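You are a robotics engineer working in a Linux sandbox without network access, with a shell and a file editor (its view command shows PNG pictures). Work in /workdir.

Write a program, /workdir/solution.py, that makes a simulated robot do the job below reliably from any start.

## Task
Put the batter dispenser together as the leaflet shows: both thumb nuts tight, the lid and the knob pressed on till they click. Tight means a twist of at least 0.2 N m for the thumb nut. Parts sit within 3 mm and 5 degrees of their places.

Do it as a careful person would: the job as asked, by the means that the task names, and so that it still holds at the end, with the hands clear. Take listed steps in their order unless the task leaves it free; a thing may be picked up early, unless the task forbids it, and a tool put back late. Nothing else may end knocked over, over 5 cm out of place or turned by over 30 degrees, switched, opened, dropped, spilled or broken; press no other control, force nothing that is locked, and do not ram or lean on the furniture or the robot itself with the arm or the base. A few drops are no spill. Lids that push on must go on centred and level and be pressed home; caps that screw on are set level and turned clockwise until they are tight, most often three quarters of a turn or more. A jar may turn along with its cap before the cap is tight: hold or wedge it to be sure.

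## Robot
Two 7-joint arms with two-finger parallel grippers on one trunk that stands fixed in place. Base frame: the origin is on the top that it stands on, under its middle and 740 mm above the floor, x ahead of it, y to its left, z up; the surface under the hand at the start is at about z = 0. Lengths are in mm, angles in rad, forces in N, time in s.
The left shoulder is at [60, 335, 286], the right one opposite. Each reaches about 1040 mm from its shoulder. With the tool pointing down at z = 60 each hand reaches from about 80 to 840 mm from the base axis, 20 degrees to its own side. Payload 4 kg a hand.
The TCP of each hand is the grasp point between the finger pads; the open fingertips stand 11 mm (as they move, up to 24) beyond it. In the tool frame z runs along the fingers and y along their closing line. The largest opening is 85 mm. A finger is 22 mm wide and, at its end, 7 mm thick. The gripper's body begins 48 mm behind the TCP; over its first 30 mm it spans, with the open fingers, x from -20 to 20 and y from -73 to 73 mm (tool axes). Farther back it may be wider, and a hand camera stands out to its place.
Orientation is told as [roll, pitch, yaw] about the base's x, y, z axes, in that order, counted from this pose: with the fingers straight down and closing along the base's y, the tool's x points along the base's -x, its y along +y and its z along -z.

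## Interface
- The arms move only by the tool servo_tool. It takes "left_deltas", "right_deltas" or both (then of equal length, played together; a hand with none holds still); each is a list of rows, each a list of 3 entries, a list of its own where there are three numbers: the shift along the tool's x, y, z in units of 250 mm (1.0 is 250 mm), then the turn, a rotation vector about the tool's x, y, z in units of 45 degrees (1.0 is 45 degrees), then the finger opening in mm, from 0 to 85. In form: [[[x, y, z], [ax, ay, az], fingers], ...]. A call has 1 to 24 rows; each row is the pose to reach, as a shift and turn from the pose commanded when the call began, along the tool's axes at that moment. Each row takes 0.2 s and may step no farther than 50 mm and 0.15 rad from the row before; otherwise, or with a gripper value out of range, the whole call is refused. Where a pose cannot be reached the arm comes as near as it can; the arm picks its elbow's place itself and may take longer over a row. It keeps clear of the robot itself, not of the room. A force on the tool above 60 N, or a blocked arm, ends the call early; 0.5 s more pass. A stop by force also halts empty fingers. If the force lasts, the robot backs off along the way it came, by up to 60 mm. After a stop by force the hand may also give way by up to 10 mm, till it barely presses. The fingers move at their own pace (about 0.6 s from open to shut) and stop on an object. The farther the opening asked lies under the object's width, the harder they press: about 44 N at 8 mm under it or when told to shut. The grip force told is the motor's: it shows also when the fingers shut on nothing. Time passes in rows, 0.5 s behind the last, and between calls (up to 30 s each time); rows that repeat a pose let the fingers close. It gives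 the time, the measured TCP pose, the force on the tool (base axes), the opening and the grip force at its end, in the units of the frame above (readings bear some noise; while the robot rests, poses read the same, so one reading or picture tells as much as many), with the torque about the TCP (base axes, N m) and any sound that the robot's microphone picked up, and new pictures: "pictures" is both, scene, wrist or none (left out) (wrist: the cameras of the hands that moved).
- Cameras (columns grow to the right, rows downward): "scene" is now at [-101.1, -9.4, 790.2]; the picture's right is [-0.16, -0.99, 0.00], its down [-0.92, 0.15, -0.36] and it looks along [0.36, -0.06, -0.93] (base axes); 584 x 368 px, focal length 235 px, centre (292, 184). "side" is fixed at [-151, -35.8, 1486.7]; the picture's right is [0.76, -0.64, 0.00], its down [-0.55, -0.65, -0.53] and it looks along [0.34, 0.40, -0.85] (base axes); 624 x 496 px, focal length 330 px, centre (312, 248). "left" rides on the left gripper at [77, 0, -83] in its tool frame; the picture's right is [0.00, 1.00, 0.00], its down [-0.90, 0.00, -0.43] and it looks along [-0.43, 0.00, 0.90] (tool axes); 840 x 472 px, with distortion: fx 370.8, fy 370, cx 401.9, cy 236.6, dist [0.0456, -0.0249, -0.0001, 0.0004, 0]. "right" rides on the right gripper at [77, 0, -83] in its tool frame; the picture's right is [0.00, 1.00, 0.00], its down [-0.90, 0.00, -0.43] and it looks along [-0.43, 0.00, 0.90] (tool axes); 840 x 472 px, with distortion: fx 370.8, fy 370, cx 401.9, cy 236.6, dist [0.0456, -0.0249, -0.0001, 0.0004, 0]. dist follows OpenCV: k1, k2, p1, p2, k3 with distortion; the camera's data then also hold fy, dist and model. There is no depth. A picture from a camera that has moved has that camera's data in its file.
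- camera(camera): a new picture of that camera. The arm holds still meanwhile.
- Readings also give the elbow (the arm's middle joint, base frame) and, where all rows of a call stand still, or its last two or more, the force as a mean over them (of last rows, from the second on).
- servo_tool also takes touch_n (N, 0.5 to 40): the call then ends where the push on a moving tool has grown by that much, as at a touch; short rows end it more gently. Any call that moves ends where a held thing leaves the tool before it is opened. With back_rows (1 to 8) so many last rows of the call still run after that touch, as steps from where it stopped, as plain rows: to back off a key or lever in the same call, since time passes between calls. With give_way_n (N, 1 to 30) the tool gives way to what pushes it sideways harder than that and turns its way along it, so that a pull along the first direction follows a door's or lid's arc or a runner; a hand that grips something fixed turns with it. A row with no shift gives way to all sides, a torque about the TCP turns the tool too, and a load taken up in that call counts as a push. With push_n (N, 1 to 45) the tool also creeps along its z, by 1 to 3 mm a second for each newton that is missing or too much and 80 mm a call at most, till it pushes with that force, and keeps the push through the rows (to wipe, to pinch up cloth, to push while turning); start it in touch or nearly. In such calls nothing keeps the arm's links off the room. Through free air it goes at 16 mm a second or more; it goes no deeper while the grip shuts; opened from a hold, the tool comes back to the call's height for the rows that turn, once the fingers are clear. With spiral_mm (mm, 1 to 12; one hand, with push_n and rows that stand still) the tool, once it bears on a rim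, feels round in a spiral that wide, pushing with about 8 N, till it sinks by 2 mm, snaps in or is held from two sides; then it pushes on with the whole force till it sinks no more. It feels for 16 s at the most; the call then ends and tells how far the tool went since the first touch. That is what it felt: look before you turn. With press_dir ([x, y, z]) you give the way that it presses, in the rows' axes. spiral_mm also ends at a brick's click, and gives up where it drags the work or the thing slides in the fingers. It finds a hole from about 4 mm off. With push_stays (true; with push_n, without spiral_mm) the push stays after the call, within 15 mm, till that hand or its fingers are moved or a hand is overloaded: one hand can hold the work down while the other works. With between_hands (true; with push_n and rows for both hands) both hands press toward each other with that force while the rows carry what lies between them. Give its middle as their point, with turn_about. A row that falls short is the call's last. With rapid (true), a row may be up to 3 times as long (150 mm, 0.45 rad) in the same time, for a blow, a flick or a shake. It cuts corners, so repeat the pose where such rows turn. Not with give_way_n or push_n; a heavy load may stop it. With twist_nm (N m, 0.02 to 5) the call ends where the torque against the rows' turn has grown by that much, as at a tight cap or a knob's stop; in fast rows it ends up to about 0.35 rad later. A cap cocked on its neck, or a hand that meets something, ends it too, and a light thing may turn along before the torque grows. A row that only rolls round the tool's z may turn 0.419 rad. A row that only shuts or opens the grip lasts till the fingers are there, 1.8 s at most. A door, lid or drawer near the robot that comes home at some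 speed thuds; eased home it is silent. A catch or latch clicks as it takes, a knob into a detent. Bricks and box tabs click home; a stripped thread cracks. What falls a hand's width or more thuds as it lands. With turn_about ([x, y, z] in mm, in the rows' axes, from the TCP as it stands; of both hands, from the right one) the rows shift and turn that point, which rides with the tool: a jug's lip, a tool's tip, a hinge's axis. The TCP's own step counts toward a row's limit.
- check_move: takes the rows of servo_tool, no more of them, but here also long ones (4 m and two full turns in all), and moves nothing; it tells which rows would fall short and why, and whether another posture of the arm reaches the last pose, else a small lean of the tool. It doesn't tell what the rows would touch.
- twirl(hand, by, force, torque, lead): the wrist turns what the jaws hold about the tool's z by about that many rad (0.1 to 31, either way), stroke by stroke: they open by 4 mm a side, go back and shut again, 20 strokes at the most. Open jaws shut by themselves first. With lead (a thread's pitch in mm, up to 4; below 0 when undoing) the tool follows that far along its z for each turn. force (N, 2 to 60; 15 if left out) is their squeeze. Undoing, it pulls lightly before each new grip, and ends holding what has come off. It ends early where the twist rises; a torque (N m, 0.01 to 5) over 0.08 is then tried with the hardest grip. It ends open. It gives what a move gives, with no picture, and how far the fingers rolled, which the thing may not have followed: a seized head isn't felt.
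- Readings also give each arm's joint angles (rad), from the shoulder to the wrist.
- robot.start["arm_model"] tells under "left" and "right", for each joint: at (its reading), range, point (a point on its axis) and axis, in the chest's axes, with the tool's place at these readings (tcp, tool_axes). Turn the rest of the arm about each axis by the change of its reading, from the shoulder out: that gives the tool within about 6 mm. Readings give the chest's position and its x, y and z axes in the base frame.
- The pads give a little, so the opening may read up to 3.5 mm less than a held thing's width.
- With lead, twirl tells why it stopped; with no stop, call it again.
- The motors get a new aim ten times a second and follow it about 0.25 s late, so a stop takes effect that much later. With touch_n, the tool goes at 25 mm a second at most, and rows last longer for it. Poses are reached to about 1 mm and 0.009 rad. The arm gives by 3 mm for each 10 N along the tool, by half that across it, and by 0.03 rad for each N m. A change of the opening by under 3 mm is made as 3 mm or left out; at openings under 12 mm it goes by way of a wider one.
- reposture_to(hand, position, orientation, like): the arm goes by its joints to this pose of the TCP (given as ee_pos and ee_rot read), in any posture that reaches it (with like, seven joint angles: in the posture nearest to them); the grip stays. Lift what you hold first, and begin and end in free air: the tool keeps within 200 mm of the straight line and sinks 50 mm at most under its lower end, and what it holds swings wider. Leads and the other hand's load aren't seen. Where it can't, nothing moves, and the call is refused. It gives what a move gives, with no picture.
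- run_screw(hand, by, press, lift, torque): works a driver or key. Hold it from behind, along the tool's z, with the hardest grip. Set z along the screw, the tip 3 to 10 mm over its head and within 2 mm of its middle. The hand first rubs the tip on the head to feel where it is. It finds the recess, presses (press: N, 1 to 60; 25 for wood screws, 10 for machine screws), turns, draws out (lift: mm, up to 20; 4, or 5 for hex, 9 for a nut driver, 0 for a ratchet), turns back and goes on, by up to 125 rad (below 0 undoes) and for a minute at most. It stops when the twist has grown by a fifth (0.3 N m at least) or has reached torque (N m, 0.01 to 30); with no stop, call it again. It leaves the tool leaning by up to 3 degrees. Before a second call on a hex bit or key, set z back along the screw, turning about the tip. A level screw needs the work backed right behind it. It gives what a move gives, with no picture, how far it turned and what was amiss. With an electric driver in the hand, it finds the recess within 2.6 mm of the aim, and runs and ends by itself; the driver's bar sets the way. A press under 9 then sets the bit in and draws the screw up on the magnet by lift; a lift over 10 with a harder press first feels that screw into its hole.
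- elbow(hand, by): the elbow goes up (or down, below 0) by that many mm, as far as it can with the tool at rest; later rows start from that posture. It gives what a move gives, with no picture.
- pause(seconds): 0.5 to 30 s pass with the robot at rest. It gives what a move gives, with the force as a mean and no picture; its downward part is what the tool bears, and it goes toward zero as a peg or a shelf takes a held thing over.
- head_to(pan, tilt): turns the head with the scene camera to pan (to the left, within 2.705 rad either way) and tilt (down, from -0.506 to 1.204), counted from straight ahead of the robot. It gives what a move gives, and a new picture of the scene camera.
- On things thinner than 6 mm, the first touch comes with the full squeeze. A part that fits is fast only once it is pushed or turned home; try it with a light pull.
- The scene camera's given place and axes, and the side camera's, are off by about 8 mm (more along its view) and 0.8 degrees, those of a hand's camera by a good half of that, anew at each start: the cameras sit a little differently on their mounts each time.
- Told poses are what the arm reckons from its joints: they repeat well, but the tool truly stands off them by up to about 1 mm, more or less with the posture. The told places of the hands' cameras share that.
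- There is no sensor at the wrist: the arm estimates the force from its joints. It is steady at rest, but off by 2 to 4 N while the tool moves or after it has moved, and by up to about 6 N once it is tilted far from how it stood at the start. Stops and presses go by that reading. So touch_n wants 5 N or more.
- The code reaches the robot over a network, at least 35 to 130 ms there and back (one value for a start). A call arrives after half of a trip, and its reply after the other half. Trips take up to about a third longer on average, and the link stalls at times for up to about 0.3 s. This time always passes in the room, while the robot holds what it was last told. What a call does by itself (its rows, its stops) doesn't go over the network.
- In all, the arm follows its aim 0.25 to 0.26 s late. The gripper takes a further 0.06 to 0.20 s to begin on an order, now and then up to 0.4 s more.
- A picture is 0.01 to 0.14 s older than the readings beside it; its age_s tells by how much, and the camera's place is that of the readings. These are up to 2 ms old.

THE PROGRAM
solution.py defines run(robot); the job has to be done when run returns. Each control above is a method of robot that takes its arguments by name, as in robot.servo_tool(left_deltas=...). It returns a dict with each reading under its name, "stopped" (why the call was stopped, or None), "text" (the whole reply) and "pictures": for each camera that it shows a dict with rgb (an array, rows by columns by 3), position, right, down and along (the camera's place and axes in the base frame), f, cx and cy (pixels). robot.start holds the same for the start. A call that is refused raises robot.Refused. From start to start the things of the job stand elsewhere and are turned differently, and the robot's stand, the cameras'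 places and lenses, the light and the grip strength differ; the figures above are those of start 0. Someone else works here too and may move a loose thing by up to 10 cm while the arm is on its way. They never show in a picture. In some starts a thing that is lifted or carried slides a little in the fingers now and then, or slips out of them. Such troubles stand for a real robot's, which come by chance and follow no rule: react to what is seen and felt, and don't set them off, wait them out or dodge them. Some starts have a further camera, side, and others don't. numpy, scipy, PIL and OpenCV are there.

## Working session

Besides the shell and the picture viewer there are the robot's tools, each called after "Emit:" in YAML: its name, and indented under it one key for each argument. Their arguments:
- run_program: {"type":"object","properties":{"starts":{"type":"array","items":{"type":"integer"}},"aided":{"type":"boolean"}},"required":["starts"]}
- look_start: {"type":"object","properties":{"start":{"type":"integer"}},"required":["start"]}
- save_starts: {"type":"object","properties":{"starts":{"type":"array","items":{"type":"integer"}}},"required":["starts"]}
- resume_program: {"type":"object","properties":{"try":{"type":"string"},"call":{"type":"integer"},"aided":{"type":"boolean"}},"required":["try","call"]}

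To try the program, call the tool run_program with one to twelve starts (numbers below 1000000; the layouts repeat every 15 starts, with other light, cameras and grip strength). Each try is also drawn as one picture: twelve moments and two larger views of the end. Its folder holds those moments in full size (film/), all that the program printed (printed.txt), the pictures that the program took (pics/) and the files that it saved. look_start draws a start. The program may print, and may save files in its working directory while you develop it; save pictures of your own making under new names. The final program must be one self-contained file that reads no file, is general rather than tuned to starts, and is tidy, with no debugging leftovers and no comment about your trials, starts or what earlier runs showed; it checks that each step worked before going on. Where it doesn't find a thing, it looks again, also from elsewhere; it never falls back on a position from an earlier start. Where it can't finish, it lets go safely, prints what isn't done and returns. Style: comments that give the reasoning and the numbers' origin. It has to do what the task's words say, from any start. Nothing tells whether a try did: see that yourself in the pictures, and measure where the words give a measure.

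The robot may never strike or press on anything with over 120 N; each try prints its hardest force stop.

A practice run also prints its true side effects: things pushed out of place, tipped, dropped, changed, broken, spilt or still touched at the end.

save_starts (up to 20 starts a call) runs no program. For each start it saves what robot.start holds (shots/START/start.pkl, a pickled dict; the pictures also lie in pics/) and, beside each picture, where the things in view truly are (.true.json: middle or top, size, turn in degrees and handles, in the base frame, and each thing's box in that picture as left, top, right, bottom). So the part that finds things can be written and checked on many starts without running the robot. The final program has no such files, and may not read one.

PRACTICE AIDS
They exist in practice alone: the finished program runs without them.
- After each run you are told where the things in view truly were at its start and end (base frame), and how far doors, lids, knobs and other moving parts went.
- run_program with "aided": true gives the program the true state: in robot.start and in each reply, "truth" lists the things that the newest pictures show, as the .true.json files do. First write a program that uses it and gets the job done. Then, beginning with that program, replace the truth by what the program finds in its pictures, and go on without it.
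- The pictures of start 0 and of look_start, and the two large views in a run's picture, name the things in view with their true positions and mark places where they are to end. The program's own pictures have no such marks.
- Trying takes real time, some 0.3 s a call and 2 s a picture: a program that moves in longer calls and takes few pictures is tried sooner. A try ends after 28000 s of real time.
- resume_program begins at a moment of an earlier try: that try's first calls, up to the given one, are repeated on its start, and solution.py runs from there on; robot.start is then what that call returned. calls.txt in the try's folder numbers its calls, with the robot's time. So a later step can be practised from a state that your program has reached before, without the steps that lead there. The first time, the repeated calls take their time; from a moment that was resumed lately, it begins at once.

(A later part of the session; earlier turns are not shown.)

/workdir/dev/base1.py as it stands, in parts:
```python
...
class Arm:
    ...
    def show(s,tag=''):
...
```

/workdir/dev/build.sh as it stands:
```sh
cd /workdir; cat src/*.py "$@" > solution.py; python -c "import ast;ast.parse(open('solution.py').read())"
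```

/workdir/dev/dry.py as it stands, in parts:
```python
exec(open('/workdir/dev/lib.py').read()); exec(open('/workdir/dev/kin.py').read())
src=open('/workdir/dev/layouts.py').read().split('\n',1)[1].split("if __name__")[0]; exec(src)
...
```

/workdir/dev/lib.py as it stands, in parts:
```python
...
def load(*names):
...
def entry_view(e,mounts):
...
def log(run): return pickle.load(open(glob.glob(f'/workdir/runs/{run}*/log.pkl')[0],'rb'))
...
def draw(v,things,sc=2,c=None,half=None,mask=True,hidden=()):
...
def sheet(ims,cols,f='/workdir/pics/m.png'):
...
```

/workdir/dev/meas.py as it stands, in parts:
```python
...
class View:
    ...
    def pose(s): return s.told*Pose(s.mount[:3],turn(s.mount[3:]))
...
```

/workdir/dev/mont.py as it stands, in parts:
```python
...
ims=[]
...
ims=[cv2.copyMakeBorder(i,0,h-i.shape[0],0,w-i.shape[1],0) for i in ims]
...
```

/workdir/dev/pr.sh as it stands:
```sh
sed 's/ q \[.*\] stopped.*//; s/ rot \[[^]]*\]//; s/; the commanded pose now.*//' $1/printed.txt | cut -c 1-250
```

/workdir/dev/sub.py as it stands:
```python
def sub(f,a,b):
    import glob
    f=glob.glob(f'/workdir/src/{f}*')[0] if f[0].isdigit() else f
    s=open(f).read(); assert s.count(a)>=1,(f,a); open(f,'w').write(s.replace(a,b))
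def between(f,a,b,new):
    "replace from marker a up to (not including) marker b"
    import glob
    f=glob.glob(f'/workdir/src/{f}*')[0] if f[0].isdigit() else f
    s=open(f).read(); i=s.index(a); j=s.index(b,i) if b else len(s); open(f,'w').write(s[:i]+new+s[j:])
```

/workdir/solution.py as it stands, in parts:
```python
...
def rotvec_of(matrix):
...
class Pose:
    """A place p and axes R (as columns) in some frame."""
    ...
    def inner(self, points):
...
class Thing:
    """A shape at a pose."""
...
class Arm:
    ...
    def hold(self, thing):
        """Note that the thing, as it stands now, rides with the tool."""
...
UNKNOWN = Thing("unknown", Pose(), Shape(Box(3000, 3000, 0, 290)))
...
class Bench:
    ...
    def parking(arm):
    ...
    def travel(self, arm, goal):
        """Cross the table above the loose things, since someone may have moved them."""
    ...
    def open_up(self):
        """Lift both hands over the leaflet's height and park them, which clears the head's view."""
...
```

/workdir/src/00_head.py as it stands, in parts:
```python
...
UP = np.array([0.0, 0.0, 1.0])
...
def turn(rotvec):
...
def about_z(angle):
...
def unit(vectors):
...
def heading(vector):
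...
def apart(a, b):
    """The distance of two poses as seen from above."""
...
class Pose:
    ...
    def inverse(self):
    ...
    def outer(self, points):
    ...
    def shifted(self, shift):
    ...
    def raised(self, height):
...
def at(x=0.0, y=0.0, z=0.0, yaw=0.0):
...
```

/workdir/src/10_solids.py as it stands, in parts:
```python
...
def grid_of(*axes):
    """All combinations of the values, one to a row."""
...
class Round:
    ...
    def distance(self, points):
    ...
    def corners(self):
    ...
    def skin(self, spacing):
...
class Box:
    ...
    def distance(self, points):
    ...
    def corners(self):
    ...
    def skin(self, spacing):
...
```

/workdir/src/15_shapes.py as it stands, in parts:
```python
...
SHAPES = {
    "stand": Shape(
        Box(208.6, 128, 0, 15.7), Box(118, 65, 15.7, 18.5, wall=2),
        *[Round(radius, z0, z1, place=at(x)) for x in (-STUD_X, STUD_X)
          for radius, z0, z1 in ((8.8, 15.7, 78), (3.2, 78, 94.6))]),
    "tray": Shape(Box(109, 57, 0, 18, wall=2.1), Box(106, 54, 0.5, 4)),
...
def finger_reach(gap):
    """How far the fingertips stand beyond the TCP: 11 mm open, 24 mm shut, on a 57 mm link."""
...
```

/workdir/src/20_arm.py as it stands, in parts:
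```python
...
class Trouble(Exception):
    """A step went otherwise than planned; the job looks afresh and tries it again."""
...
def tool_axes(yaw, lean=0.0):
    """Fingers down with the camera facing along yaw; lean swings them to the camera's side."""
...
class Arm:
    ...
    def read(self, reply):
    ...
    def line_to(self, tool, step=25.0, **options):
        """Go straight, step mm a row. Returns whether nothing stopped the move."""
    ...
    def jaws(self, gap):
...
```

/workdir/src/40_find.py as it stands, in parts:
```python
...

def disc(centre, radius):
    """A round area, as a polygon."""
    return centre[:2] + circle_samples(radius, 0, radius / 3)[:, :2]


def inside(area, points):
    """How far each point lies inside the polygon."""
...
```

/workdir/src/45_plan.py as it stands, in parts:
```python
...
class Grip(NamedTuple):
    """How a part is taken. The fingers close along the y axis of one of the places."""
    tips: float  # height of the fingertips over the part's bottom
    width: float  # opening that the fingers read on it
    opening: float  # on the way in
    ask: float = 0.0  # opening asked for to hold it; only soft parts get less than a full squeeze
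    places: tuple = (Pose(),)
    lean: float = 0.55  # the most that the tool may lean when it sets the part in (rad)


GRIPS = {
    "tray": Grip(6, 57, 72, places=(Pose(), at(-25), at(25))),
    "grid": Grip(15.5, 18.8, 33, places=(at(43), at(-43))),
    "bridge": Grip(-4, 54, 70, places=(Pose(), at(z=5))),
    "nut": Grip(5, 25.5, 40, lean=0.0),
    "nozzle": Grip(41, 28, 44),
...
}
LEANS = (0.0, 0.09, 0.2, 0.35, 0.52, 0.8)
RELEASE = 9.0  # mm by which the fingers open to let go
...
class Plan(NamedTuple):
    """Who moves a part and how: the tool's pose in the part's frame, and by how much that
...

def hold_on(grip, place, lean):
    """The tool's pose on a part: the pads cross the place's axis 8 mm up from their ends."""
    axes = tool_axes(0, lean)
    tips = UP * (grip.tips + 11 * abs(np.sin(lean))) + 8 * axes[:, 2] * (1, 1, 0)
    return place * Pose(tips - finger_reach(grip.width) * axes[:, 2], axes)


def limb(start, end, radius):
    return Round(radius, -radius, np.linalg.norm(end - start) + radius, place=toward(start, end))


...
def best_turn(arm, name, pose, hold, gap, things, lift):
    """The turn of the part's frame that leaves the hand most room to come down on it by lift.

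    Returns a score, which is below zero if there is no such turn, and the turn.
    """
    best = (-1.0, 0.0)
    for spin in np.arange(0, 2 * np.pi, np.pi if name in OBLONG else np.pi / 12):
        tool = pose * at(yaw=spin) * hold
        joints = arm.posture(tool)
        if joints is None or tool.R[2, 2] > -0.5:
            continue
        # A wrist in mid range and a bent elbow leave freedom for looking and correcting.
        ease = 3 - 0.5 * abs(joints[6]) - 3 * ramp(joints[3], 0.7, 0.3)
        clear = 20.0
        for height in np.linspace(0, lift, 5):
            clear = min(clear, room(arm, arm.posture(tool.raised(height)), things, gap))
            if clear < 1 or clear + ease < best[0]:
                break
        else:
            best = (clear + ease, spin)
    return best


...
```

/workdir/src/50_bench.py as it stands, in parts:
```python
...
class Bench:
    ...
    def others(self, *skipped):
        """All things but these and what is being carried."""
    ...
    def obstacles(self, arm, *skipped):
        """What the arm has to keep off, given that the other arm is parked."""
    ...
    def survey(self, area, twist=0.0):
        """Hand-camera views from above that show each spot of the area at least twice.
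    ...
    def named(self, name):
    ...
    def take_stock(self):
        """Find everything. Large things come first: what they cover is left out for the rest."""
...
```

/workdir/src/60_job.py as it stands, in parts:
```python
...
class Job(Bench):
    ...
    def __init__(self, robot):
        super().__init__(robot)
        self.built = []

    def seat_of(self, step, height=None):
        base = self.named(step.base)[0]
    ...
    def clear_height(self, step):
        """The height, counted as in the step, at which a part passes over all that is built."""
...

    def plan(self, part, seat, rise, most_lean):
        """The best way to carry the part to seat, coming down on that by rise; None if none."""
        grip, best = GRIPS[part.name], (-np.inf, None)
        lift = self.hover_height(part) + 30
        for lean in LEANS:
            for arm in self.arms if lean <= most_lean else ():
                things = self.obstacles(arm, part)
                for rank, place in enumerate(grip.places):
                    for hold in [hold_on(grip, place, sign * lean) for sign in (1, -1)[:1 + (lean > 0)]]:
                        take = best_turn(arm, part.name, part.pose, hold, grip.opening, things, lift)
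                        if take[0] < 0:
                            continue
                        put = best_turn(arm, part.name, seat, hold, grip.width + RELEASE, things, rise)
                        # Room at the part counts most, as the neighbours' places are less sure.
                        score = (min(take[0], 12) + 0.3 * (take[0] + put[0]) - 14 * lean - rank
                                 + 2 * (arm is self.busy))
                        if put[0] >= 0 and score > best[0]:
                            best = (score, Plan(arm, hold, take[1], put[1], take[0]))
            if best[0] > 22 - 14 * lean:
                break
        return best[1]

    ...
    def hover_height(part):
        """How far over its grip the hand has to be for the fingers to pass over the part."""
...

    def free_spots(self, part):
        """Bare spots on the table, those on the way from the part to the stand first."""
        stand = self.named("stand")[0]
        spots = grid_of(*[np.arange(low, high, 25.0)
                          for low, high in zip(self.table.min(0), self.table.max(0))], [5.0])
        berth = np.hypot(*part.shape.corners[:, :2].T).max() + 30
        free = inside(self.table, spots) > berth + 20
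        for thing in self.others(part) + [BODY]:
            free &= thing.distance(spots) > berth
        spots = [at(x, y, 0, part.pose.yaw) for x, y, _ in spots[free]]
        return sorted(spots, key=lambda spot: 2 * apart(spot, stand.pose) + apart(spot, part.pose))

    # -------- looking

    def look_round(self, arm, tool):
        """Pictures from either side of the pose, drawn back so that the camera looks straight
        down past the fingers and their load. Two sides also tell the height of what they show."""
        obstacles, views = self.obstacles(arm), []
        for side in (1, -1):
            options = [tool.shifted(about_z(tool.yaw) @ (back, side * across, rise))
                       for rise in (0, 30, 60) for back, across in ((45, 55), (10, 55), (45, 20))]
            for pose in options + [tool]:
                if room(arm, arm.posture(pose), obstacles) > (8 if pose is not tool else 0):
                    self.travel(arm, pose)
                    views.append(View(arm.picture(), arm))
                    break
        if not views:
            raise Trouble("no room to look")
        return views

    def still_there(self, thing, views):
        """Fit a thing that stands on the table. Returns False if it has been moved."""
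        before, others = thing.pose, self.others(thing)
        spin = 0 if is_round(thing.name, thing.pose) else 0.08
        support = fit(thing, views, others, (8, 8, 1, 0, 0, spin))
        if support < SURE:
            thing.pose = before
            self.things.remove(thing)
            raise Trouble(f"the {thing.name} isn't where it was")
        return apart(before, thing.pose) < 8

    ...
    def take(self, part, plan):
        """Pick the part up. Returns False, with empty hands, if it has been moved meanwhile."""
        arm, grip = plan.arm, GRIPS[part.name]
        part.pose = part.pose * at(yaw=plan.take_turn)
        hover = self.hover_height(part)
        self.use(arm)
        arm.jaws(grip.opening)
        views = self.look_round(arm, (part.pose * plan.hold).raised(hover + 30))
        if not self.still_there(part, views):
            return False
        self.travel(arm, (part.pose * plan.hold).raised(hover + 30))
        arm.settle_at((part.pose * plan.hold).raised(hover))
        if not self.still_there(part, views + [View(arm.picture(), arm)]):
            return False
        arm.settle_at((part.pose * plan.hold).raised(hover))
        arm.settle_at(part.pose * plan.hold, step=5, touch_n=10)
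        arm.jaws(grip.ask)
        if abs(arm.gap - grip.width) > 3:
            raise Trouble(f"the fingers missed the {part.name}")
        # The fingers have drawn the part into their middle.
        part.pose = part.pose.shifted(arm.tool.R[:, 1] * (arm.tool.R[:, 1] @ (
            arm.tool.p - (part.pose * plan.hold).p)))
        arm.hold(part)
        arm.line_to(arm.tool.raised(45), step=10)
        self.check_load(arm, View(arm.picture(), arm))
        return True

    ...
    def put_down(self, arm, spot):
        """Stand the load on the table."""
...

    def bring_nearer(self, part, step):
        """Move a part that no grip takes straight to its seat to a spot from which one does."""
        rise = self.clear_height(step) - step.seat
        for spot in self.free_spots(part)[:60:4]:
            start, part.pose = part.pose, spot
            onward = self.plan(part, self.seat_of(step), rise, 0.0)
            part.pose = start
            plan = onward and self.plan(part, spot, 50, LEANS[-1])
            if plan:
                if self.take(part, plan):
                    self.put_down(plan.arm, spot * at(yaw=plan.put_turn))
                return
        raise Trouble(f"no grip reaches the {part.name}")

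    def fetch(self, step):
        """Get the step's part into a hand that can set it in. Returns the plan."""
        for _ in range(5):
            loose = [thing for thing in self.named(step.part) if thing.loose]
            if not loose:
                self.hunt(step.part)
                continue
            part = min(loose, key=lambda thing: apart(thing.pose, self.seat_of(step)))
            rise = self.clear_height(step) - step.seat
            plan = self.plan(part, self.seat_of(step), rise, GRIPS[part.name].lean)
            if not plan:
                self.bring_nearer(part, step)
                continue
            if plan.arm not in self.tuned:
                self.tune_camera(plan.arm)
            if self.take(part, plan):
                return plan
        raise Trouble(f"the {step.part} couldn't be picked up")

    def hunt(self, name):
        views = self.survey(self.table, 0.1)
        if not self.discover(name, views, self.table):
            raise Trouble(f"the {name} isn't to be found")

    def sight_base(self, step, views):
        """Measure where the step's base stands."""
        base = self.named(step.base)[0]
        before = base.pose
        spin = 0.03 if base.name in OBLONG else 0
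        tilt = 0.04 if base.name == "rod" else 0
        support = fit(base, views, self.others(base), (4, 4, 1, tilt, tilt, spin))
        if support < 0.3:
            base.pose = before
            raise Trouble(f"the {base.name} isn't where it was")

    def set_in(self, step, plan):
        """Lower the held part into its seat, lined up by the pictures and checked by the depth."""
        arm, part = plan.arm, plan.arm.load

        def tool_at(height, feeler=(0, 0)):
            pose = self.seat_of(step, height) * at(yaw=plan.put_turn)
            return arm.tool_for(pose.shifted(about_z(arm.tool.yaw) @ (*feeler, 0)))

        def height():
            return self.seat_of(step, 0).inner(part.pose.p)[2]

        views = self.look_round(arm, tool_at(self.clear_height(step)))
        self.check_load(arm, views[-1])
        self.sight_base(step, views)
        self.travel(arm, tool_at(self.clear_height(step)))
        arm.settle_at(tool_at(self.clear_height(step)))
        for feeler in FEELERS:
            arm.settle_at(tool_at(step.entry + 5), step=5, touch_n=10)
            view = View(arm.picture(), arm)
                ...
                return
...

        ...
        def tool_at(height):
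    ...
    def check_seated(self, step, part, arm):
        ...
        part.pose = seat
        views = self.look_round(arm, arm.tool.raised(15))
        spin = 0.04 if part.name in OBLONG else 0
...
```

```bash
cd /workdir && cat > dev/rec.py <<'E'


# ---- development recorder
import pickle, time, traceback, sys, base64
DIAG=open('diag.txt','w')
def diag(*a): print(*a,file=DIAG,flush=True)
TRUE_NAMES={'dispenser stand':'stand','drip tray':'tray','drip grid':'grid','bridge plate':'bridge','nozzle':'nozzle','seal ring':'ring','hopper':'hopper','strainer':'strainer','valve rod':'rod','spring':'spring','thumb nut':'nut','hopper lid':'lid','lift knob':'knob','leaflet':'leaflet','drying block':'block','wooden rest':'rest'}
class Recorder:
    def __init__(s, robot):
        s._r=robot; s.start=robot.start; s.Refused=robot.Refused; s.log=[]; s.n=0; s.last=dict(robot.start); s.truth=[]; s.tag=''
    def __getattr__(s,name):
        f=getattr(s._r,name)
        def call(**kw):
            s.n+=1
            d=f(**kw)
            if d.get('pictures'): s.truth=d.get('truth') or []
            s.last.update({k:v for k,v in d.items() if k not in('pictures','truth')})
            side='left' if 'left_deltas' in kw or kw.get('hand')=='left' else 'right'
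            for l in d['text'].split('\n'):
                if not l.startswith(('t:','left_','right_','chest','head pan','left joints','right joints','truth')) and l.strip():
                    diag('   [%d] NOTE'%s.n,l.split('; the commanded')[0][:200],'| z',d[side+'_ee_pos'][2],'F',d[side+'_contact_force'],'M',d[side+'_moment'],'gap',d[side+'_finger_gap'])
            for cam,p in (d.get('pictures') or {}).items():
                q=dict(p); q['png']=cv2.imencode('.png',q.pop('rgb'))[1]
                job=s.__dict__.get('job')
                s.log.append(dict(n=s.n,cam=cam,pic=q,truth=d.get('truth'),tag=s.tag,state=job and state_of(job),read={k:v for k,v in s.last.items() if k not in('pictures','text','arm_model','truth')}))
            return d
        return call
    def save(s): pickle.dump(s.log,open('log.pkl','wb'))
def state_of(job):
    T=[t for t in job.things if t is not UNKNOWN]
    return dict(things=[(t.name,t.pose.p.tolist(),t.pose.R.tolist(),t.loose) for t in T],built=[T.index(t) for t in job.built if t in T],table=None if job.table is None else job.table.tolist(),
        mounts={a.side:a.mount.tolist() for a in job.arms},tuned=[a.side for a in job.tuned],busy=job.busy and job.busy.side,load={a.side:T.index(a.load) for a in job.arms if a.load in T})
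def restore(job,st):
    job.things=[]
    for n,p,R,l in st['things']:
        job.things.append(Thing(n,Pose(p,R))); job.things[-1].loose=l
    job.built=[job.things[i] for i in st['built']]; job.table=np.array(st['table'])
    for a in job.arms:
        a.mount[:]=st['mounts'][a.side]
        if a.side in st['tuned']: job.tuned.append(a)
        if a.side==st['busy']: job.busy=a
E
cat > dev/main.py <<'E'
RESUME=None
def versus(thing):
    T=[t for t in REC.truth if TRUE_NAMES.get(t['name'])==thing.name]
    if not T: return ''
    t=min(T,key=lambda t:np.linalg.norm(thing.middle-t['centre']))
    return 'err %s%s'%(np.round(thing.middle-t['centre'],1),' truetilt %s'%t['tilt'] if t['tilt'] else '')
_fit=fit
def fit(thing,views,others,spread,axes=np.eye(3)):
    before=thing.pose; m=thing.middle; s=_fit(thing,views,others,spread,axes); caller=sys._getframe(1).f_code.co_name
    if caller!='judge':
        diag('   [%d] %s %s x%d sup %.2f moved %s %s at %s tilt %.1f %s'%(REC.n,caller,thing.name,len(views),s,np.round((thing.middle-m)@axes,1),np.round(np.degrees(rotvec_of(thing.pose.R@before.R.T))@axes,1),np.round(thing.pose.p,1),np.degrees(thing.pose.tilt),versus(thing)))
    return s
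_find=find
def find(name,*a,**k):
    o=_find(name,*a,**k); diag('   [%d] find'%REC.n,name,round(o[0],2),o[1] and np.round(o[1].p),o[1] and round(np.degrees(o[1].tilt))); return o
def traced(cls,name,after=None):
    f=getattr(cls,name)
    def g(self,*a,**k):
        REC.tag=name
        try: o=f(self,*a,**k)
        except Trouble as e: diag('   [%d] %s raised %s: %s'%(REC.n,name,type(e).__name__,e)); raise
        if after: after(self,o,*a)
        return o
    setattr(cls,name,g)
traced(Job,'take',lambda s,o,part,plan:diag('   [%d] took'%REC.n,part.name,o,plan.arm.side,'lean',round(np.degrees(np.arccos(-plan.hold.R[2,2]))),'score',round(plan.score),'gap',plan.arm.gap,'squeeze',plan.arm.squeeze))
traced(Job,'tune_camera',lambda s,o,arm:diag('   mount',arm.side,np.round(arm.mount[:3],2),np.round(arm.mount[3:]*1000,1)))
traced(Job,'take_stock',lambda s,o:[diag('   mount',a.side,np.round(a.mount[:3],2),np.round(a.mount[3:]*1000,1)) for a in s.arms])
traced(Job,'set_in',lambda s,o,step,plan:diag('   [%d] set in, over seat by'%REC.n,np.round(s.seat_of(step).inner(plan.arm.load.pose.p),1)))
for n in('fetch','tighten','press','check_seated','hunt'): traced(Job,n)
_do=Job.do
def do(self,step):
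    diag('== step',STEPS.index(step),step.part,'call',REC.n,'t',round(REC.last['t']),'real',round(time.time()-T0))
    if not any(a.load for a in self.arms): pickle.dump((STEPS.index(step),state_of(self)),open('ck_%d.pkl'%REC.n,'wb'))
    return _do(self,step)
Job.do=do
def run(robot):
    global REC,T0
    REC=Recorder(robot); T0=time.time(); np.set_printoptions(suppress=True,precision=2,linewidth=200)
    job=REC.job=Job(REC); first=0
    try:
        if RESUME:
            first,st,REC.n=RESUME; restore(job,st)
        else:
            job.open_up(); job.take_stock()
        for step in STEPS[first:]: job.do(step)
        job.travel(job.busy,job.parking(job.busy))
        print('ALL DONE')
    except Exception as e:
        diag(traceback.format_exc()); print('FAILED after',len(job.built),repr(e))
    print('real',round(time.time()-T0),'cpu',round(time.process_time())); REC.save()
E
cat > dev/resume.py <<'E'
import sys,pickle,glob,subprocess
run,n=sys.argv[1],int(sys.argv[2])
first,st=pickle.load(open(glob.glob(f'/workdir/runs/{run}*/ck_{n}.pkl')[0],'rb'))
subprocess.run('sh /workdir/dev/build.sh dev/rec.py dev/main.py',shell=True)
open('/workdir/solution.py','a').write(f'\nRESUME={(first,st,n)!r}\n')
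E
sh dev/build.sh dev/rec.py dev/main.py
```

```text
(no output)
```

Emit:
run_program:
  starts: [0]
  aided: true

```text
start 0: the program ran to its end; ended at 220 s after 117 calls; force stops 0; side effects: none; picture: runs/012_start0/film.png
truly, at the start (base frame, mm): dispenser stand middle [369.0, 147.0, 48.0], turned 42.0 degrees; drip tray middle [727.0, 371.0, 9.0], turned -114.0 degrees; drip grid middle [605.0, 223.0, 14.0], turned 43.0 degrees; bridge plate middle [529.0, 349.0, 18.0], turned 45.0 degrees; nozzle middle [230.0, 303.0, 30.0], turned 110.0 degrees; seal ring middle [603.0, 124.0, 4.0], turned -65.0 degrees; hopper middle [143.0, 106.0, 50.0], turned -136.0 degrees; strainer middle [234.0, -229.0, 14.0], turned 128.0 degrees; valve rod middle [340.0, -74.0, 72.0], turned 35.0 degrees; thumb nut middle [555.0, 273.0, 9.0], turned 77.0 degrees; thumb nut middle [534.0, 59.0, 9.0], turned 36.0 degrees; hopper lid middle [80.0, -95.0, 17.0], turned 161.0 degrees; lift knob middle [704.0, 186.0, 14.0], turned 11.0 degrees; leaflet middle [442.0, 547.0, 133.0], turned 44.0 degrees; drying block middle [303.0, -100.0, 15.0], turned 35.0 degrees; wooden rest middle [529.0, 349.0, 7.0], turned 45.0 degrees
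truly, at the end (base frame, mm): dispenser stand middle [369.0, 147.0, 48.0], turned 42.0 degrees; drip tray middle [727.0, 371.0, 9.0], turned -114.0 degrees; drip grid middle [605.0, 223.0, 14.0], turned 43.0 degrees; bridge plate middle [529.0, 349.0, 18.0], turned 45.0 degrees; nozzle middle [230.0, 303.0, 30.0], turned 110.0 degrees; seal ring middle [603.0, 124.0, 4.0], turned -65.0 degrees; hopper middle [143.0, 106.0, 50.0], turned -136.0 degrees; strainer middle [234.0, -229.0, 14.0], turned 128.0 degrees; valve rod middle [340.0, -74.0, 72.0], turned 35.0 degrees; spring middle [212.0, -76.0, 16.0], turned -22.0 degrees; thumb nut middle [555.0, 273.0, 9.0], turned 77.0 degrees; thumb nut middle [534.0, 59.0, 9.0], turned 36.0 degrees; hopper lid middle [80.0, -95.0, 17.0], turned 161.0 degrees; lift knob middle [704.0, 186.0, 14.0], turned 11.0 degrees; wooden rest middle [529.0, 349.0, 7.0], turned 45.0 degrees; leaflet middle [442.0, 547.0, 133.0], turned 44.0 degrees
FAILED after 0 Slipped('it left the fingers')
real 102 cpu 21
```

```bash
cd /workdir && cat runs/012_start0/diag.txt | cut -c1-260; tail -12 runs/012_start0/calls.txt | cut -c1-200
```

```text
   [66] find stand 0.62 [374. 149.   0.] 0
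   [66] find leaflet 0.65 [448. 556.  -0.] 0
   [66] find block 0.7 [305. -99.   0.] 0
   [66] find hopper 0.67 [149. 109.   0.] 0
   [66] find lid 0.65 [ 83. -94.   0.] 0
   [66] find bridge 0.79 [530. 351.  14.] 0
   [66] find strainer 0.78 [ 236. -228.    0.] 0
   [66] find tray 0.5 [727. 374.   0.] 0
   [66] find grid 0.62 [608. 225.   0.] 0
   [66] find nozzle 0.57 [234. 306.   0.] 0
   [66] find ring 0.91 [605. 124.   0.] 0
   [66] find knob 0.74 [705. 187.   0.] 0
   [66] find nut 0.7 [556. 275.   0.] 0
   [66] find nut 0.69 [539.  59.   0.] 0
   [66] find spring 0.53 [217. -77.   0.] 0
   mount left [ 3.07 -1.2   2.13] [-4.   0.1 -5.2]
   mount right [-4.96  4.78  3.08] [ 1.9  0.5 -1.1]
== step 0 tray call 66 t 105 real 59
   mount left [ 2.85 -1.51  1.92] [-3.5 -1.5  0.8]
   [102] still_there tray x2 sup 0.67 moved [-0.1  3.4  0.5] [0.  0.  1.6] at [727.8 371.4   0.5] tilt 0.0 err [0.8 0.4 0.5]
   [110] still_there tray x3 sup 0.56 moved [-0.3 -0.3 -0. ] [ 0.  0. -0.] at [727.5 371.1   0.4] tilt 0.0 err [0.5 0.1 0.4]
   [117] NOTE stopped in row 5 (left hand): the held thing left the tool | z 71.7 F [-1.4, 1.7, 2.0] M [-0.23, -0.15, -0.08] gap 15.2
   [117] take raised Slipped: it left the fingers
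   [117] fetch raised Slipped: it left the fingers
Traceback (most recent call last):
  File "solution.py", line 1565, in run
    for step in STEPS[first:]: job.do(step)
                               ~~~~~~^^^^^^
  File "solution.py", line 1554, in do
    return _do(self,step)
  File "solution.py", line 1467, in do
    plan = self.fetch(step)
  File "solution.py", line 1540, in g
    try: o=f(self,*a,**k)
           ~^^^^^^^^^^^^^
  File "solution.py", line 1366, in fetch
    if self.take(part, plan):
       ~~~~~~~~~^^^^^^^^^^^^
  File "solution.py", line 1540, in g
    try: o=f(self,*a,**k)
           ~^^^^^^^^^^^^^
  File "solution.py", line 1315, in take
    arm.line_to(arm.tool.raised(45), step=10)
    ~~~~~~~~~~~^^^^^^^^^^^^^^^^^^^^^^^^^^^^^^
  File "solution.py", line 430, in line_to
    self.play([self.tool.turned(spin * k).shifted(shift * k) for k in shares], **options)
    ~~~~~~~~~^^^^^^^^^^^^^^^^^^^^^^^^^^^^^^^^^^^^^^^^^^^^^^^^^^^^^^^^^^^^^^^^^^^^^^^^^^^^
  File "solution.py", line 422, in play
    return self.read(self.robot.servo_tool(**{f"{self.side}_deltas": rows}, **options))
           ~~~~~~~~~^^^^^^^^^^^^^^^^^^^^^^^^^^^^^^^^^^^^^^^^^^^^^^^^^^^^^^^^^^^^^^^^^^^
  File "solution.py", line 359, in read
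    raise Slipped("it left the fingers")
<run_path>.Slipped: it left the fingers

106 207.4 s servo_tool
107 208.3 s servo_tool
108 209.1 s servo_tool
109 209.9 s servo_tool
110 210.7 s servo_tool
111 211.7 s servo_tool
112 213.8 s servo_tool
113 214.6 s servo_tool
114 215.4 s servo_tool
115 216.2 s servo_tool
116 217.9 s servo_tool
117 219.5 s servo_tool
```

```bash
cd /workdir && cat > dev/show.py <<'E'
# show.py run n1 n2 ... : the logged pictures of those calls, with the program's model of that moment drawn in
exec(open('/workdir/dev/lib.py').read())
L=log(sys.argv[1]); ims=[]; sc=float(__import__('os').environ.get('SC',.75))
for k,e in enumerate(L):
    if str(e['n']) in sys.argv[2:]:
        st=e['state']; v=entry_view(e,{k:np.array(m) for k,m in st['mounts'].items()})
        T=[Thing(n,Pose(p,R)) for n,p,R,l in st['things']]
        im=draw(v,T if not __import__('os').environ.get('RAW') else [],1 if sc<=1 else 2,mask=False); f=sc if sc<=1 else sc/2; im=cv2.resize(im,None,fx=f,fy=f,interpolation=cv2.INTER_AREA); cv2.putText(im,str(e['n']),(5,20),0,.6,(0,0,255),2); ims.append(im)
sheet(ims,min(len(ims),int(1900/840/sc)))
E
ls runs/012_start0/film; python dev/show.py 012 102 110; python dev/mont.py pics/n.png 2 1 runs/012_start0/film/1[01]*
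```

```text
00_0s.png
01_20s.png
02_32s.png
03_51s.png
04_62s.png
05_80s.png
06_91s.png
07_121s.png
08_138s.png
09_167s.png
10_196s.png
11_220s.png
```

View /workdir/pics/n.png

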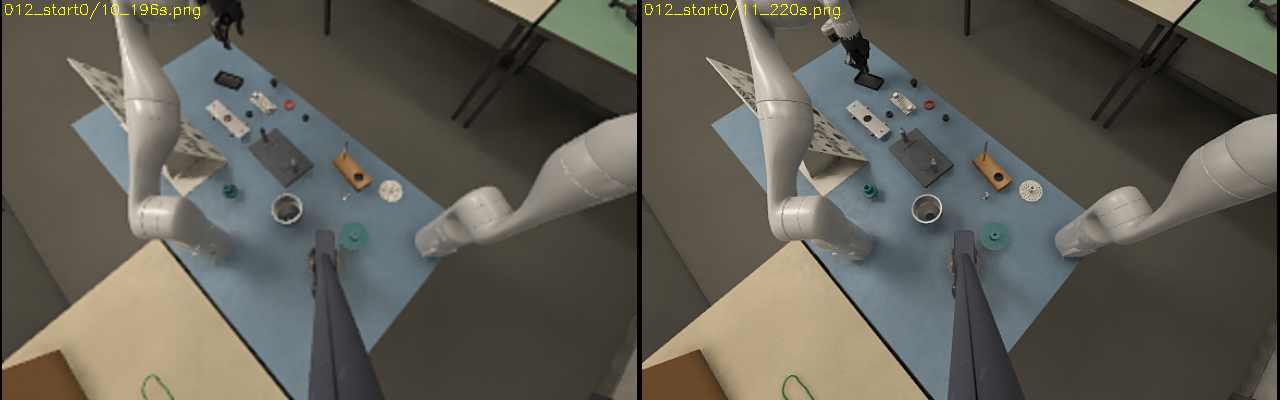

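View /workdir/pics/m.png

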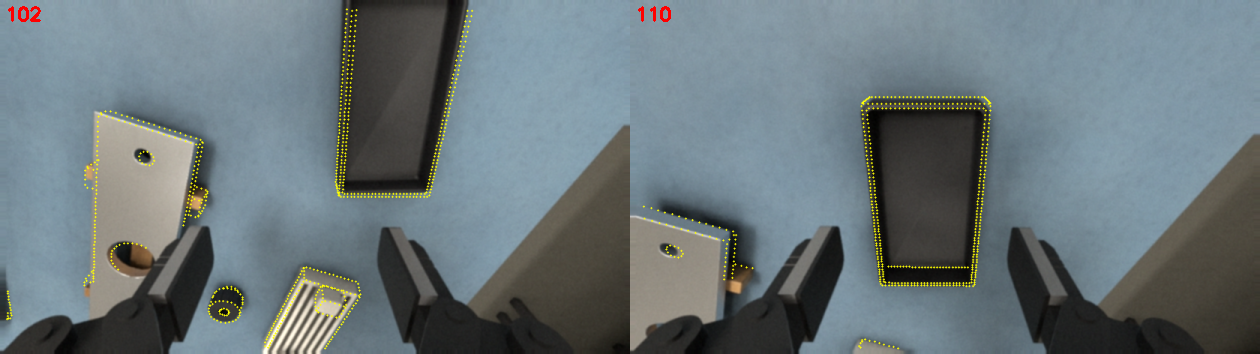

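```bash
cd /workdir && sh dev/pr.sh runs/008_start0 | grep -n -B6 -A6 "left the tool" | cut -c1-200
```

```text
50-     truth spring [367.0, 136.0, 192.0] [174.0, 209.0] -4.0 39
51-   jump 7.9 s err [-0.2 -0.4 -0.1] [-0.02  0.   -0.02 -0.    0.01  0.   -0.01]
52-at t 687.5 pos [80.0, -95.0, 37.4] F [-0.1, 1.6, 1.6] M [-0.15, -0.05, 0.19] gap 44.0 grip 0.1
53-grip t 688.6 pos [80.5, -95.1, 37.5] F [-0.3, 1.0, 1.1] M [-0.08, -0.08, 0.21] gap 29.7 grip 44.0
54-lifted t 690.2 pos [80.5, -95.3, 82.9] F [-0.1, 0.5, 0.1] M [-0.1, -0.08, 0.07] gap 29.7 grip 44.0
55-   NOTE heard: thud
56:   NOTE stopped (left hand): the held thing left the tool; the commanded pose is now the measured one
57-   jump 3.4 s err [-181.3 -203.4    1. ] [ 0.7   0.11 -0.01 -0.14  0.    0.03 -1.8 ]
58-over t 699.4 pos [369.0, 146.1, 305.0] F [-2.3, -0.2, 0.7] M [-0.03, -0.62, 0.04] gap 0.0 grip 34.7
59-     truth hopper lid [190.0, -46.0, 17.0] [0.0, 33.0] 112.0 0
60-down 235.0 t 705.8 pos [368.3, 146.3, 231.0] F [-2.1, 0.9, 1.8] M [-0.1, -0.34, 0.19] gap 0.0 grip 35.0
61-push t 708.8 pos [369.3, 144.7, 209.1] F [-5.6, 1.7, 23.4] M [0.02, -0.11, 0.24] gap 0.0 grip 35.3
62-     truth hopper lid [190.0, -46.0, 17.0] [0.0, 33.0] 112.0 0
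```

```bash
cd /workdir && python - <<'E'
exec(open('/workdir/dev/sub.py').read())
sub('40','''def disc(centre, radius):''','''def rests_of(name):
    """The ways in which the part can lie on a level top: on any side of its outline, seen
    along x, over which its middle of mass stands."""
    shape, rests = SHAPES[name], []
    mass = shape.skin(3).mean(0)[1:]
    outline = cv2.convexHull(shape.corners[:, 1:].astype(np.float32))[:, 0].astype(float)
    for start, end in zip(outline, np.roll(outline, -1, 0)):
        length, way = np.linalg.norm(end - start), unit(end - start)
        if way[1] > -0.01 and length > 6 and -3 < (mass - start) @ way < length + 3:
            pose = Pose(R=turn((-heading(way), 0, 0)))
            rests.append(pose.raised(-pose.outer(shape.corners)[:, 2].min()))
    return sorted(rests, key=lambda rest: rest.tilt)[:1 if name == "ring" else None]


def disc(centre, radius):''')
between('45','def hold_on(','def limb(','''def holds_on(grip, lean, bites):
    """The tool's poses on a part at this lean to either side, the preferred ones first.

    The fingertips reach a bite (mm) past the place's axis, and keep above the grip's height.
    """
    holds = []
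    for place in grip.places:
        for bite in bites:
            for axes in [tool_axes(0, sign * lean) for sign in ((1, -1) if lean else (1,))]:
                contact = UP * (grip.tips + 11 * abs(np.sin(lean)) + 8 * abs(np.cos(lean)))
                back = finger_reach(grip.width) - bite
                holds.append(place * Pose(contact - back * axes[:, 2], axes))
    return holds


''')
sub('45','LEANS = (0.0, 0.09, 0.2, 0.35, 0.52, 0.8)','LEANS = (0.0, 0.09, 0.2, 0.35, 0.55, 0.8, 1.03, 2.1, 2.35, 2.6)')
sub('45','lean: float = 0.55','lean: float = 1.1')
sub('45','tool.R[2, 2] > -0.5','tool.R[2, 2] > -0.45')
between('60','    def plan(self','    def free_spots','''    def plan(self, part, seat, rise, most_lean=np.pi):
        """The best way to carry the part to seat, coming down on that by rise; None if none."""
        grip, best = GRIPS[part.name], (-np.inf, None)
        # A part that lies on its side leaves the fingers less depth.
        bites = (8,) if part.pose.tilt < 0.2 else (8, 3, -2)
        for lean in (lean for lean in LEANS if lean <= most_lean):
            for arm in self.arms:
                things = self.obstacles(arm, part)
                for rank, hold in enumerate(holds_on(grip, lean, bites)):
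                    take = best_turn(arm, part.name, part.pose, hold, grip.opening, things, 70)
                    if take[0] < 0:
                        continue
                    put = best_turn(arm, part.name, seat, hold, grip.width + RELEASE, things, rise)
                    # Room at the part counts most, as the neighbours' places are less sure.
                    score = (min(take[0], 12) + 0.3 * (take[0] + put[0]) - 14 * lean - 0.5 * rank
                             + 2 * (arm is self.busy))
                    if put[0] >= 0 and score > best[0]:
                        best = (score, Plan(arm, hold, take[1], put[1], take[0]))
            if best[0] > 22 - 14 * lean:
                break
        return best[1]

''')
between('60','    def free_spots','    # -------- looking','''    def free_spots(self, part, rest=Pose()):
        """Bare spots on the table, those on the way from the part to the stand first."""
        stand = self.named("stand")[0]
        spots = grid_of(*[np.arange(low, high, 25.0)
                          for low, high in zip(self.table.min(0), self.table.max(0))], [5.0])
        berth = np.hypot(*rest.outer(part.shape.corners)[:, :2].T).max() + 30
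        free = inside(self.table, spots) > berth + 20
        for thing in self.others(part) + [BODY]:
            free &= thing.distance(spots) > berth
        spots = [at(x, y, 0, part.pose.yaw) * rest for x, y, _ in spots[free]]
        return sorted(spots, key=lambda spot: 2 * apart(spot, stand.pose) + apart(spot, part.pose))

''')
sub('60','''    def look_round(self, arm, tool):''','''    def look_round(self, arm, tool, back):''')
sub('60','''            options = [tool.shifted(about_z(tool.yaw) @ (back, side * across, rise))
                       for rise in (0, 30, 60) for back, across in ((45, 55), (10, 55), (45, 20))]''','''            options = [tool.shifted(about_z(tool.yaw) @ (along, side * across, rise))
                       for rise in (0, 30, 60) for along, across in ((back, 55), (0, 55), (back, 20))]''')
sub('60','''        hover = self.hover_height(part)
''','''        # From this height over its grip the fingers pass over the part.
        hover = max(part.top - (part.pose * plan.hold).outer((0, 0, 24))[2] + 15, 35)
''')
sub('60','''.raised(hover + 30))
        if not''','''.raised(hover + 30), 20)
        if not''')
sub('60','tool_at(self.clear_height(step)))\n        self.check_load','tool_at(self.clear_height(step)), 40)\n        self.check_load')
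sub('60','arm.tool.raised(15))','arm.tool.raised(15), 20)')
between('60','    def bring_nearer','    def fetch','''    def bring_nearer(self, part, step):
        """Move a part that no grip takes straight to its seat: stand it where one does, or, if
        it is upside down, lay it on its side first."""
        rise = self.clear_height(step) - step.seat
        for rest in rests_of(part.name):
            for spot in self.free_spots(part, rest)[:60:4] if rest.tilt < max(part.pose.tilt - 0.5, 0.1) else ():
                start, part.pose = part.pose, spot
                onward = rest.tilt > 0.1 or self.plan(part, self.seat_of(step), rise, 0.0)
                part.pose = start
                plan = onward and self.plan(part, spot, 50)
                if plan:
                    if self.take(part, plan):
                        self.put_down(plan.arm, spot * at(yaw=plan.put_turn))
                    return
        raise Trouble(f"no grip reaches the {part.name}")

''')
between('60','    def hunt(','    def sight_base','''    def hunt(self, name):
        """Find a part that has been dropped or moved: near its last place, then anywhere."""
        near, views = self.lost.get(name, self.named("stand")[0].middle), []
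        rests = rests_of(name) + [at(z=14)] * (name == "bridge")
        for twist, area in ((0.0, disc(near, 170)), (0.15, disc(near, 300)), (0.07, self.table)):
            views += self.survey(area, twist)
            sure, pose = find(name, rests, views, self.table, area, self.others())
            if sure >= SURE:
                self.things.append(Thing(name, pose))
                return
        raise Trouble(f"the {name} isn't to be found")

    def forget(self, thing):
        self.lost[thing.name] = thing.middle
        self.things.remove(thing)

''')
sub('60','''            self.things.remove(thing)
            raise Trouble(f"the {thing.name} isn't where''','''            self.forget(thing)
            raise Trouble(f"the {thing.name} isn't where''')
sub('60','''        self.built = []
''','''        self.built = []
        self.lost = {}  # where each part that went missing was last known
''')
open('/workdir/src/60_job.py','a').write('''
    def recover(self, trouble):
        """After trouble, get the hand empty and clear, so that the step can begin anew."""
        arm = self.busy
        if arm.load and isinstance(trouble, Slipped):
            self.forget(arm.load)
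            arm.load = None
        if not arm.load:
            arm.jaws(max(arm.gap + RELEASE, 30))
        arm.line_to(arm.tool.raised(50), step=10)
        if arm.load:
            for spot in self.free_spots(arm.load):
                spin = best_turn(arm, arm.load.name, spot, arm.carry.inverse(), arm.gap + RELEASE,
                                 self.obstacles(arm), 50)
                if spin[0] > 5:
                    return self.put_down(arm, spot * at(yaw=spin[1]))

    def persevere(self, step):
        """Do the step, beginning anew after each trouble."""
        trouble = None
        for _ in range(6):
            try:
                if trouble:
                    print(f"{step.part}: {trouble}; trying again")
                    self.recover(trouble)
                return self.do(step)
            except Trouble as error:
                trouble = error
        raise trouble
''')
sub('dev/main.py','job.do(step)','job.persevere(step)')
sub('dev/main.py',"'hunt'):","'hunt','recover'):")
E
python - <<'E'
exec(open('/workdir/dev/lib.py').read())
for n in GRIPS: print(n,[(round(np.degrees(r.tilt)),round(r.p[2],1)) for r in rests_of(n)])
E
sh dev/build.sh dev/rec.py dev/main.py; python dev/dry.py 1 14
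```

```text
tray [(0, np.float64(0.0)), (90, np.float64(28.5)), (180, np.float64(18.0))]
grid [(0, np.float64(0.0)), (90, np.float64(24.0)), (136, np.float64(26.7)), (180, np.float64(28.0))]
bridge [(0, np.float64(0.0)), (90, np.float64(27.0)), (180, np.float64(8.0))]
nut [(0, np.float64(0.0)), (51, np.float64(6.3)), (90, np.float64(12.5)), (180, np.float64(18.0))]
nozzle [(0, np.float64(0.0)), (56, np.float64(5.0)), (90, np.float64(23.6)), (115, np.float64(36.7)), (180, np.float64(60.0))]
ring [(0, np.float64(0.0))]
hopper [(0, np.float64(0.0)), (65, np.float64(19.2)), (90, np.float64(43.9)), (180, np.float64(100.0))]
strainer [(0, np.float64(0.0)), (140, np.float64(27.7)), (180, np.float64(28.0))]
rod [(0, np.float64(0.0)), (87, np.float64(3.5)), (180, np.float64(144.0))]
spring [(0, np.float64(0.0)), (90, np.float64(7.1)), (180, np.float64(32.0))]
lid [(0, np.float64(0.0)), (144, np.float64(35.5)), (180, np.float64(33.0))]
knob [(0, np.float64(0.0)), (72, np.float64(8.3)), (90, np.float64(13.8)), (180, np.float64(28.0))]
1 tra:l gri:l bri:l nut:l nut:l11 nut:l noz:l11 rin:l5 hop:r str:l rod:l spr:l lid:l20 kno:l 197 28427 11s
14 tra:l gri:l bri:l nut:l(3) nut:l noz:l rin:l hop:l str:l rod:l spr:l20(4) lid:l kno:l5 183 24069 10s
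```

Emit:
run_program:
  starts: [0,1]
  aided: true

```text
start 0: the program ran to its end; ended at 1721 s after 949 calls; force stops 0; side effects: none; picture: runs/013_start0/film.png
truly, at the start (base frame, mm): dispenser stand middle [369.0, 147.0, 48.0], turned 42.0 degrees; drip tray middle [727.0, 371.0, 9.0], turned -114.0 degrees; drip grid middle [605.0, 223.0, 14.0], turned 43.0 degrees; bridge plate middle [529.0, 349.0, 18.0], turned 45.0 degrees; nozzle middle [230.0, 303.0, 30.0], turned 110.0 degrees; seal ring middle [603.0, 124.0, 4.0], turned -65.0 degrees; hopper middle [143.0, 106.0, 50.0], turned -136.0 degrees; strainer middle [234.0, -229.0, 14.0], turned 128.0 degrees; valve rod middle [340.0, -74.0, 72.0], turned 35.0 degrees; thumb nut middle [555.0, 273.0, 9.0], turned 77.0 degrees; thumb nut middle [534.0, 59.0, 9.0], turned 36.0 degrees; hopper lid middle [80.0, -95.0, 17.0], turned 161.0 degrees; lift knob middle [704.0, 186.0, 14.0], turned 11.0 degrees; leaflet middle [442.0, 547.0, 133.0], turned 44.0 degrees; drying block middle [303.0, -100.0, 15.0], turned 35.0 degrees; wooden rest middle [529.0, 349.0, 7.0], turned 45.0 degrees
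truly, at the end (base frame, mm): dispenser stand middle [384.0, 161.0, 48.0], turned 41.0 degrees; drip tray middle [384.0, 160.0, 25.0], turned -139.0 degrees; drip grid middle [384.0, 158.0, 34.0], turned 40.0 degrees; bridge plate middle [384.0, 161.0, 82.0], turned 41.0 degrees; nozzle middle [230.0, 303.0, 30.0], turned 110.0 degrees; seal ring middle [603.0, 124.0, 4.0], turned -65.0 degrees; hopper middle [143.0, 106.0, 50.0], turned -136.0 degrees; strainer middle [234.0, -229.0, 14.0], turned 128.0 degrees; valve rod middle [340.0, -74.0, 72.0], turned 35.0 degrees; spring middle [212.0, -76.0, 16.0], turned -22.0 degrees; thumb nut middle [447.0, 215.0, 95.0], turned 53.0 degrees; thumb nut middle [322.0, 108.0, 95.0], turned -1.0 degrees; hopper lid middle [80.0, -95.0, 17.0], turned 161.0 degrees; lift knob middle [704.0, 186.0, 14.0], turned 11.0 degrees; drying block middle [303.0, -100.0, 15.0], turned 35.0 degrees
bridge: the stand isn't where it was; trying again
bridge: the stand isn't where it was; trying again
nut: no room to look; trying again
nut: it isn't seen in the fingers; trying again
nut: the nut isn't to be found; trying again
nut: the nut isn't to be found; trying again
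nut: the nut isn't to be found; trying again
FAILED after 4 Trouble("the nut isn't to be found")
real 857 cpu 80

start 1: the program ran to its end; ended at 533 s after 330 calls; force stops 0; side effects: none; picture: runs/013_start1/film.png
truly, at the start (base frame, mm): dispenser stand middle [427.0, 160.0, 48.0], turned -137.0 degrees; drip tray middle [557.0, 283.0, 9.0], turned 43.0 degrees; drip grid middle [718.0, 328.0, 14.0], turned -29.0 degrees; bridge plate middle [580.0, 444.0, 18.0], turned 55.0 degrees; nozzle middle [165.0, -260.0, 30.0], turned -119.0 degrees; seal ring middle [780.0, 457.0, 4.0], turned -173.0 degrees; hopper middle [178.0, 255.0, 50.0], turned -179.0 degrees; strainer middle [200.0, -137.0, 14.0], turned -163.0 degrees; valve rod middle [401.0, -83.0, 72.0], turned 49.0 degrees; spring middle [288.0, 43.0, 16.0], turned 50.0 degrees; thumb nut middle [819.0, 324.0, 9.0], turned 118.0 degrees; thumb nut middle [513.0, 97.0, 9.0], turned -9.0 degrees; hopper lid middle [131.0, 38.0, 17.0], turned -61.0 degrees; lift knob middle [654.0, 393.0, 14.0], turned 79.0 degrees; leaflet middle [381.0, 531.0, 133.0], turned 54.0 degrees; drying block middle [371.0, -117.0, 15.0], turned 49.0 degrees
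truly, at the end (base frame, mm): dispenser stand middle [427.0, 160.0, 48.0], turned -137.0 degrees; drip tray middle [426.0, 160.0, 25.0], turned 43.0 degrees; drip grid middle [424.0, 161.0, 34.0], turned 43.0 degrees; bridge plate middle [341.0, 195.0, 15.0], turned 35.0 degrees; nozzle middle [165.0, -260.0, 30.0], turned -119.0 degrees; seal ring middle [780.0, 457.0, 4.0], turned -173.0 degrees; hopper middle [178.0, 255.0, 50.0], turned -179.0 degrees; strainer middle [200.0, -137.0, 14.0], turned -163.0 degrees; valve rod middle [401.0, -83.0, 72.0], turned 49.0 degrees; spring middle [288.0, 43.0, 16.0], turned 50.0 degrees; thumb nut middle [819.0, 324.0, 9.0], turned 118.0 degrees; thumb nut middle [513.0, 97.0, 9.0], turned -9.0 degrees; hopper lid middle [131.0, 38.0, 17.0], turned -61.0 degrees; lift knob middle [654.0, 393.0, 14.0], turned 79.0 degrees; leaflet middle [381.0, 531.0, 133.0], turned 54.0 degrees; drying block middle [371.0, -117.0, 15.0], turned 49.0 degrees
bridge: the stand isn't where it was; trying again
bridge: the bridge isn't where it was; trying again
bridge: the bridge isn't where it was; trying again
bridge: the bridge isn't where it was; trying again
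bridge: the bridge isn't where it was; trying again
FAILED after 2 Trouble("the bridge isn't where it was")
real 247 cpu 38
```

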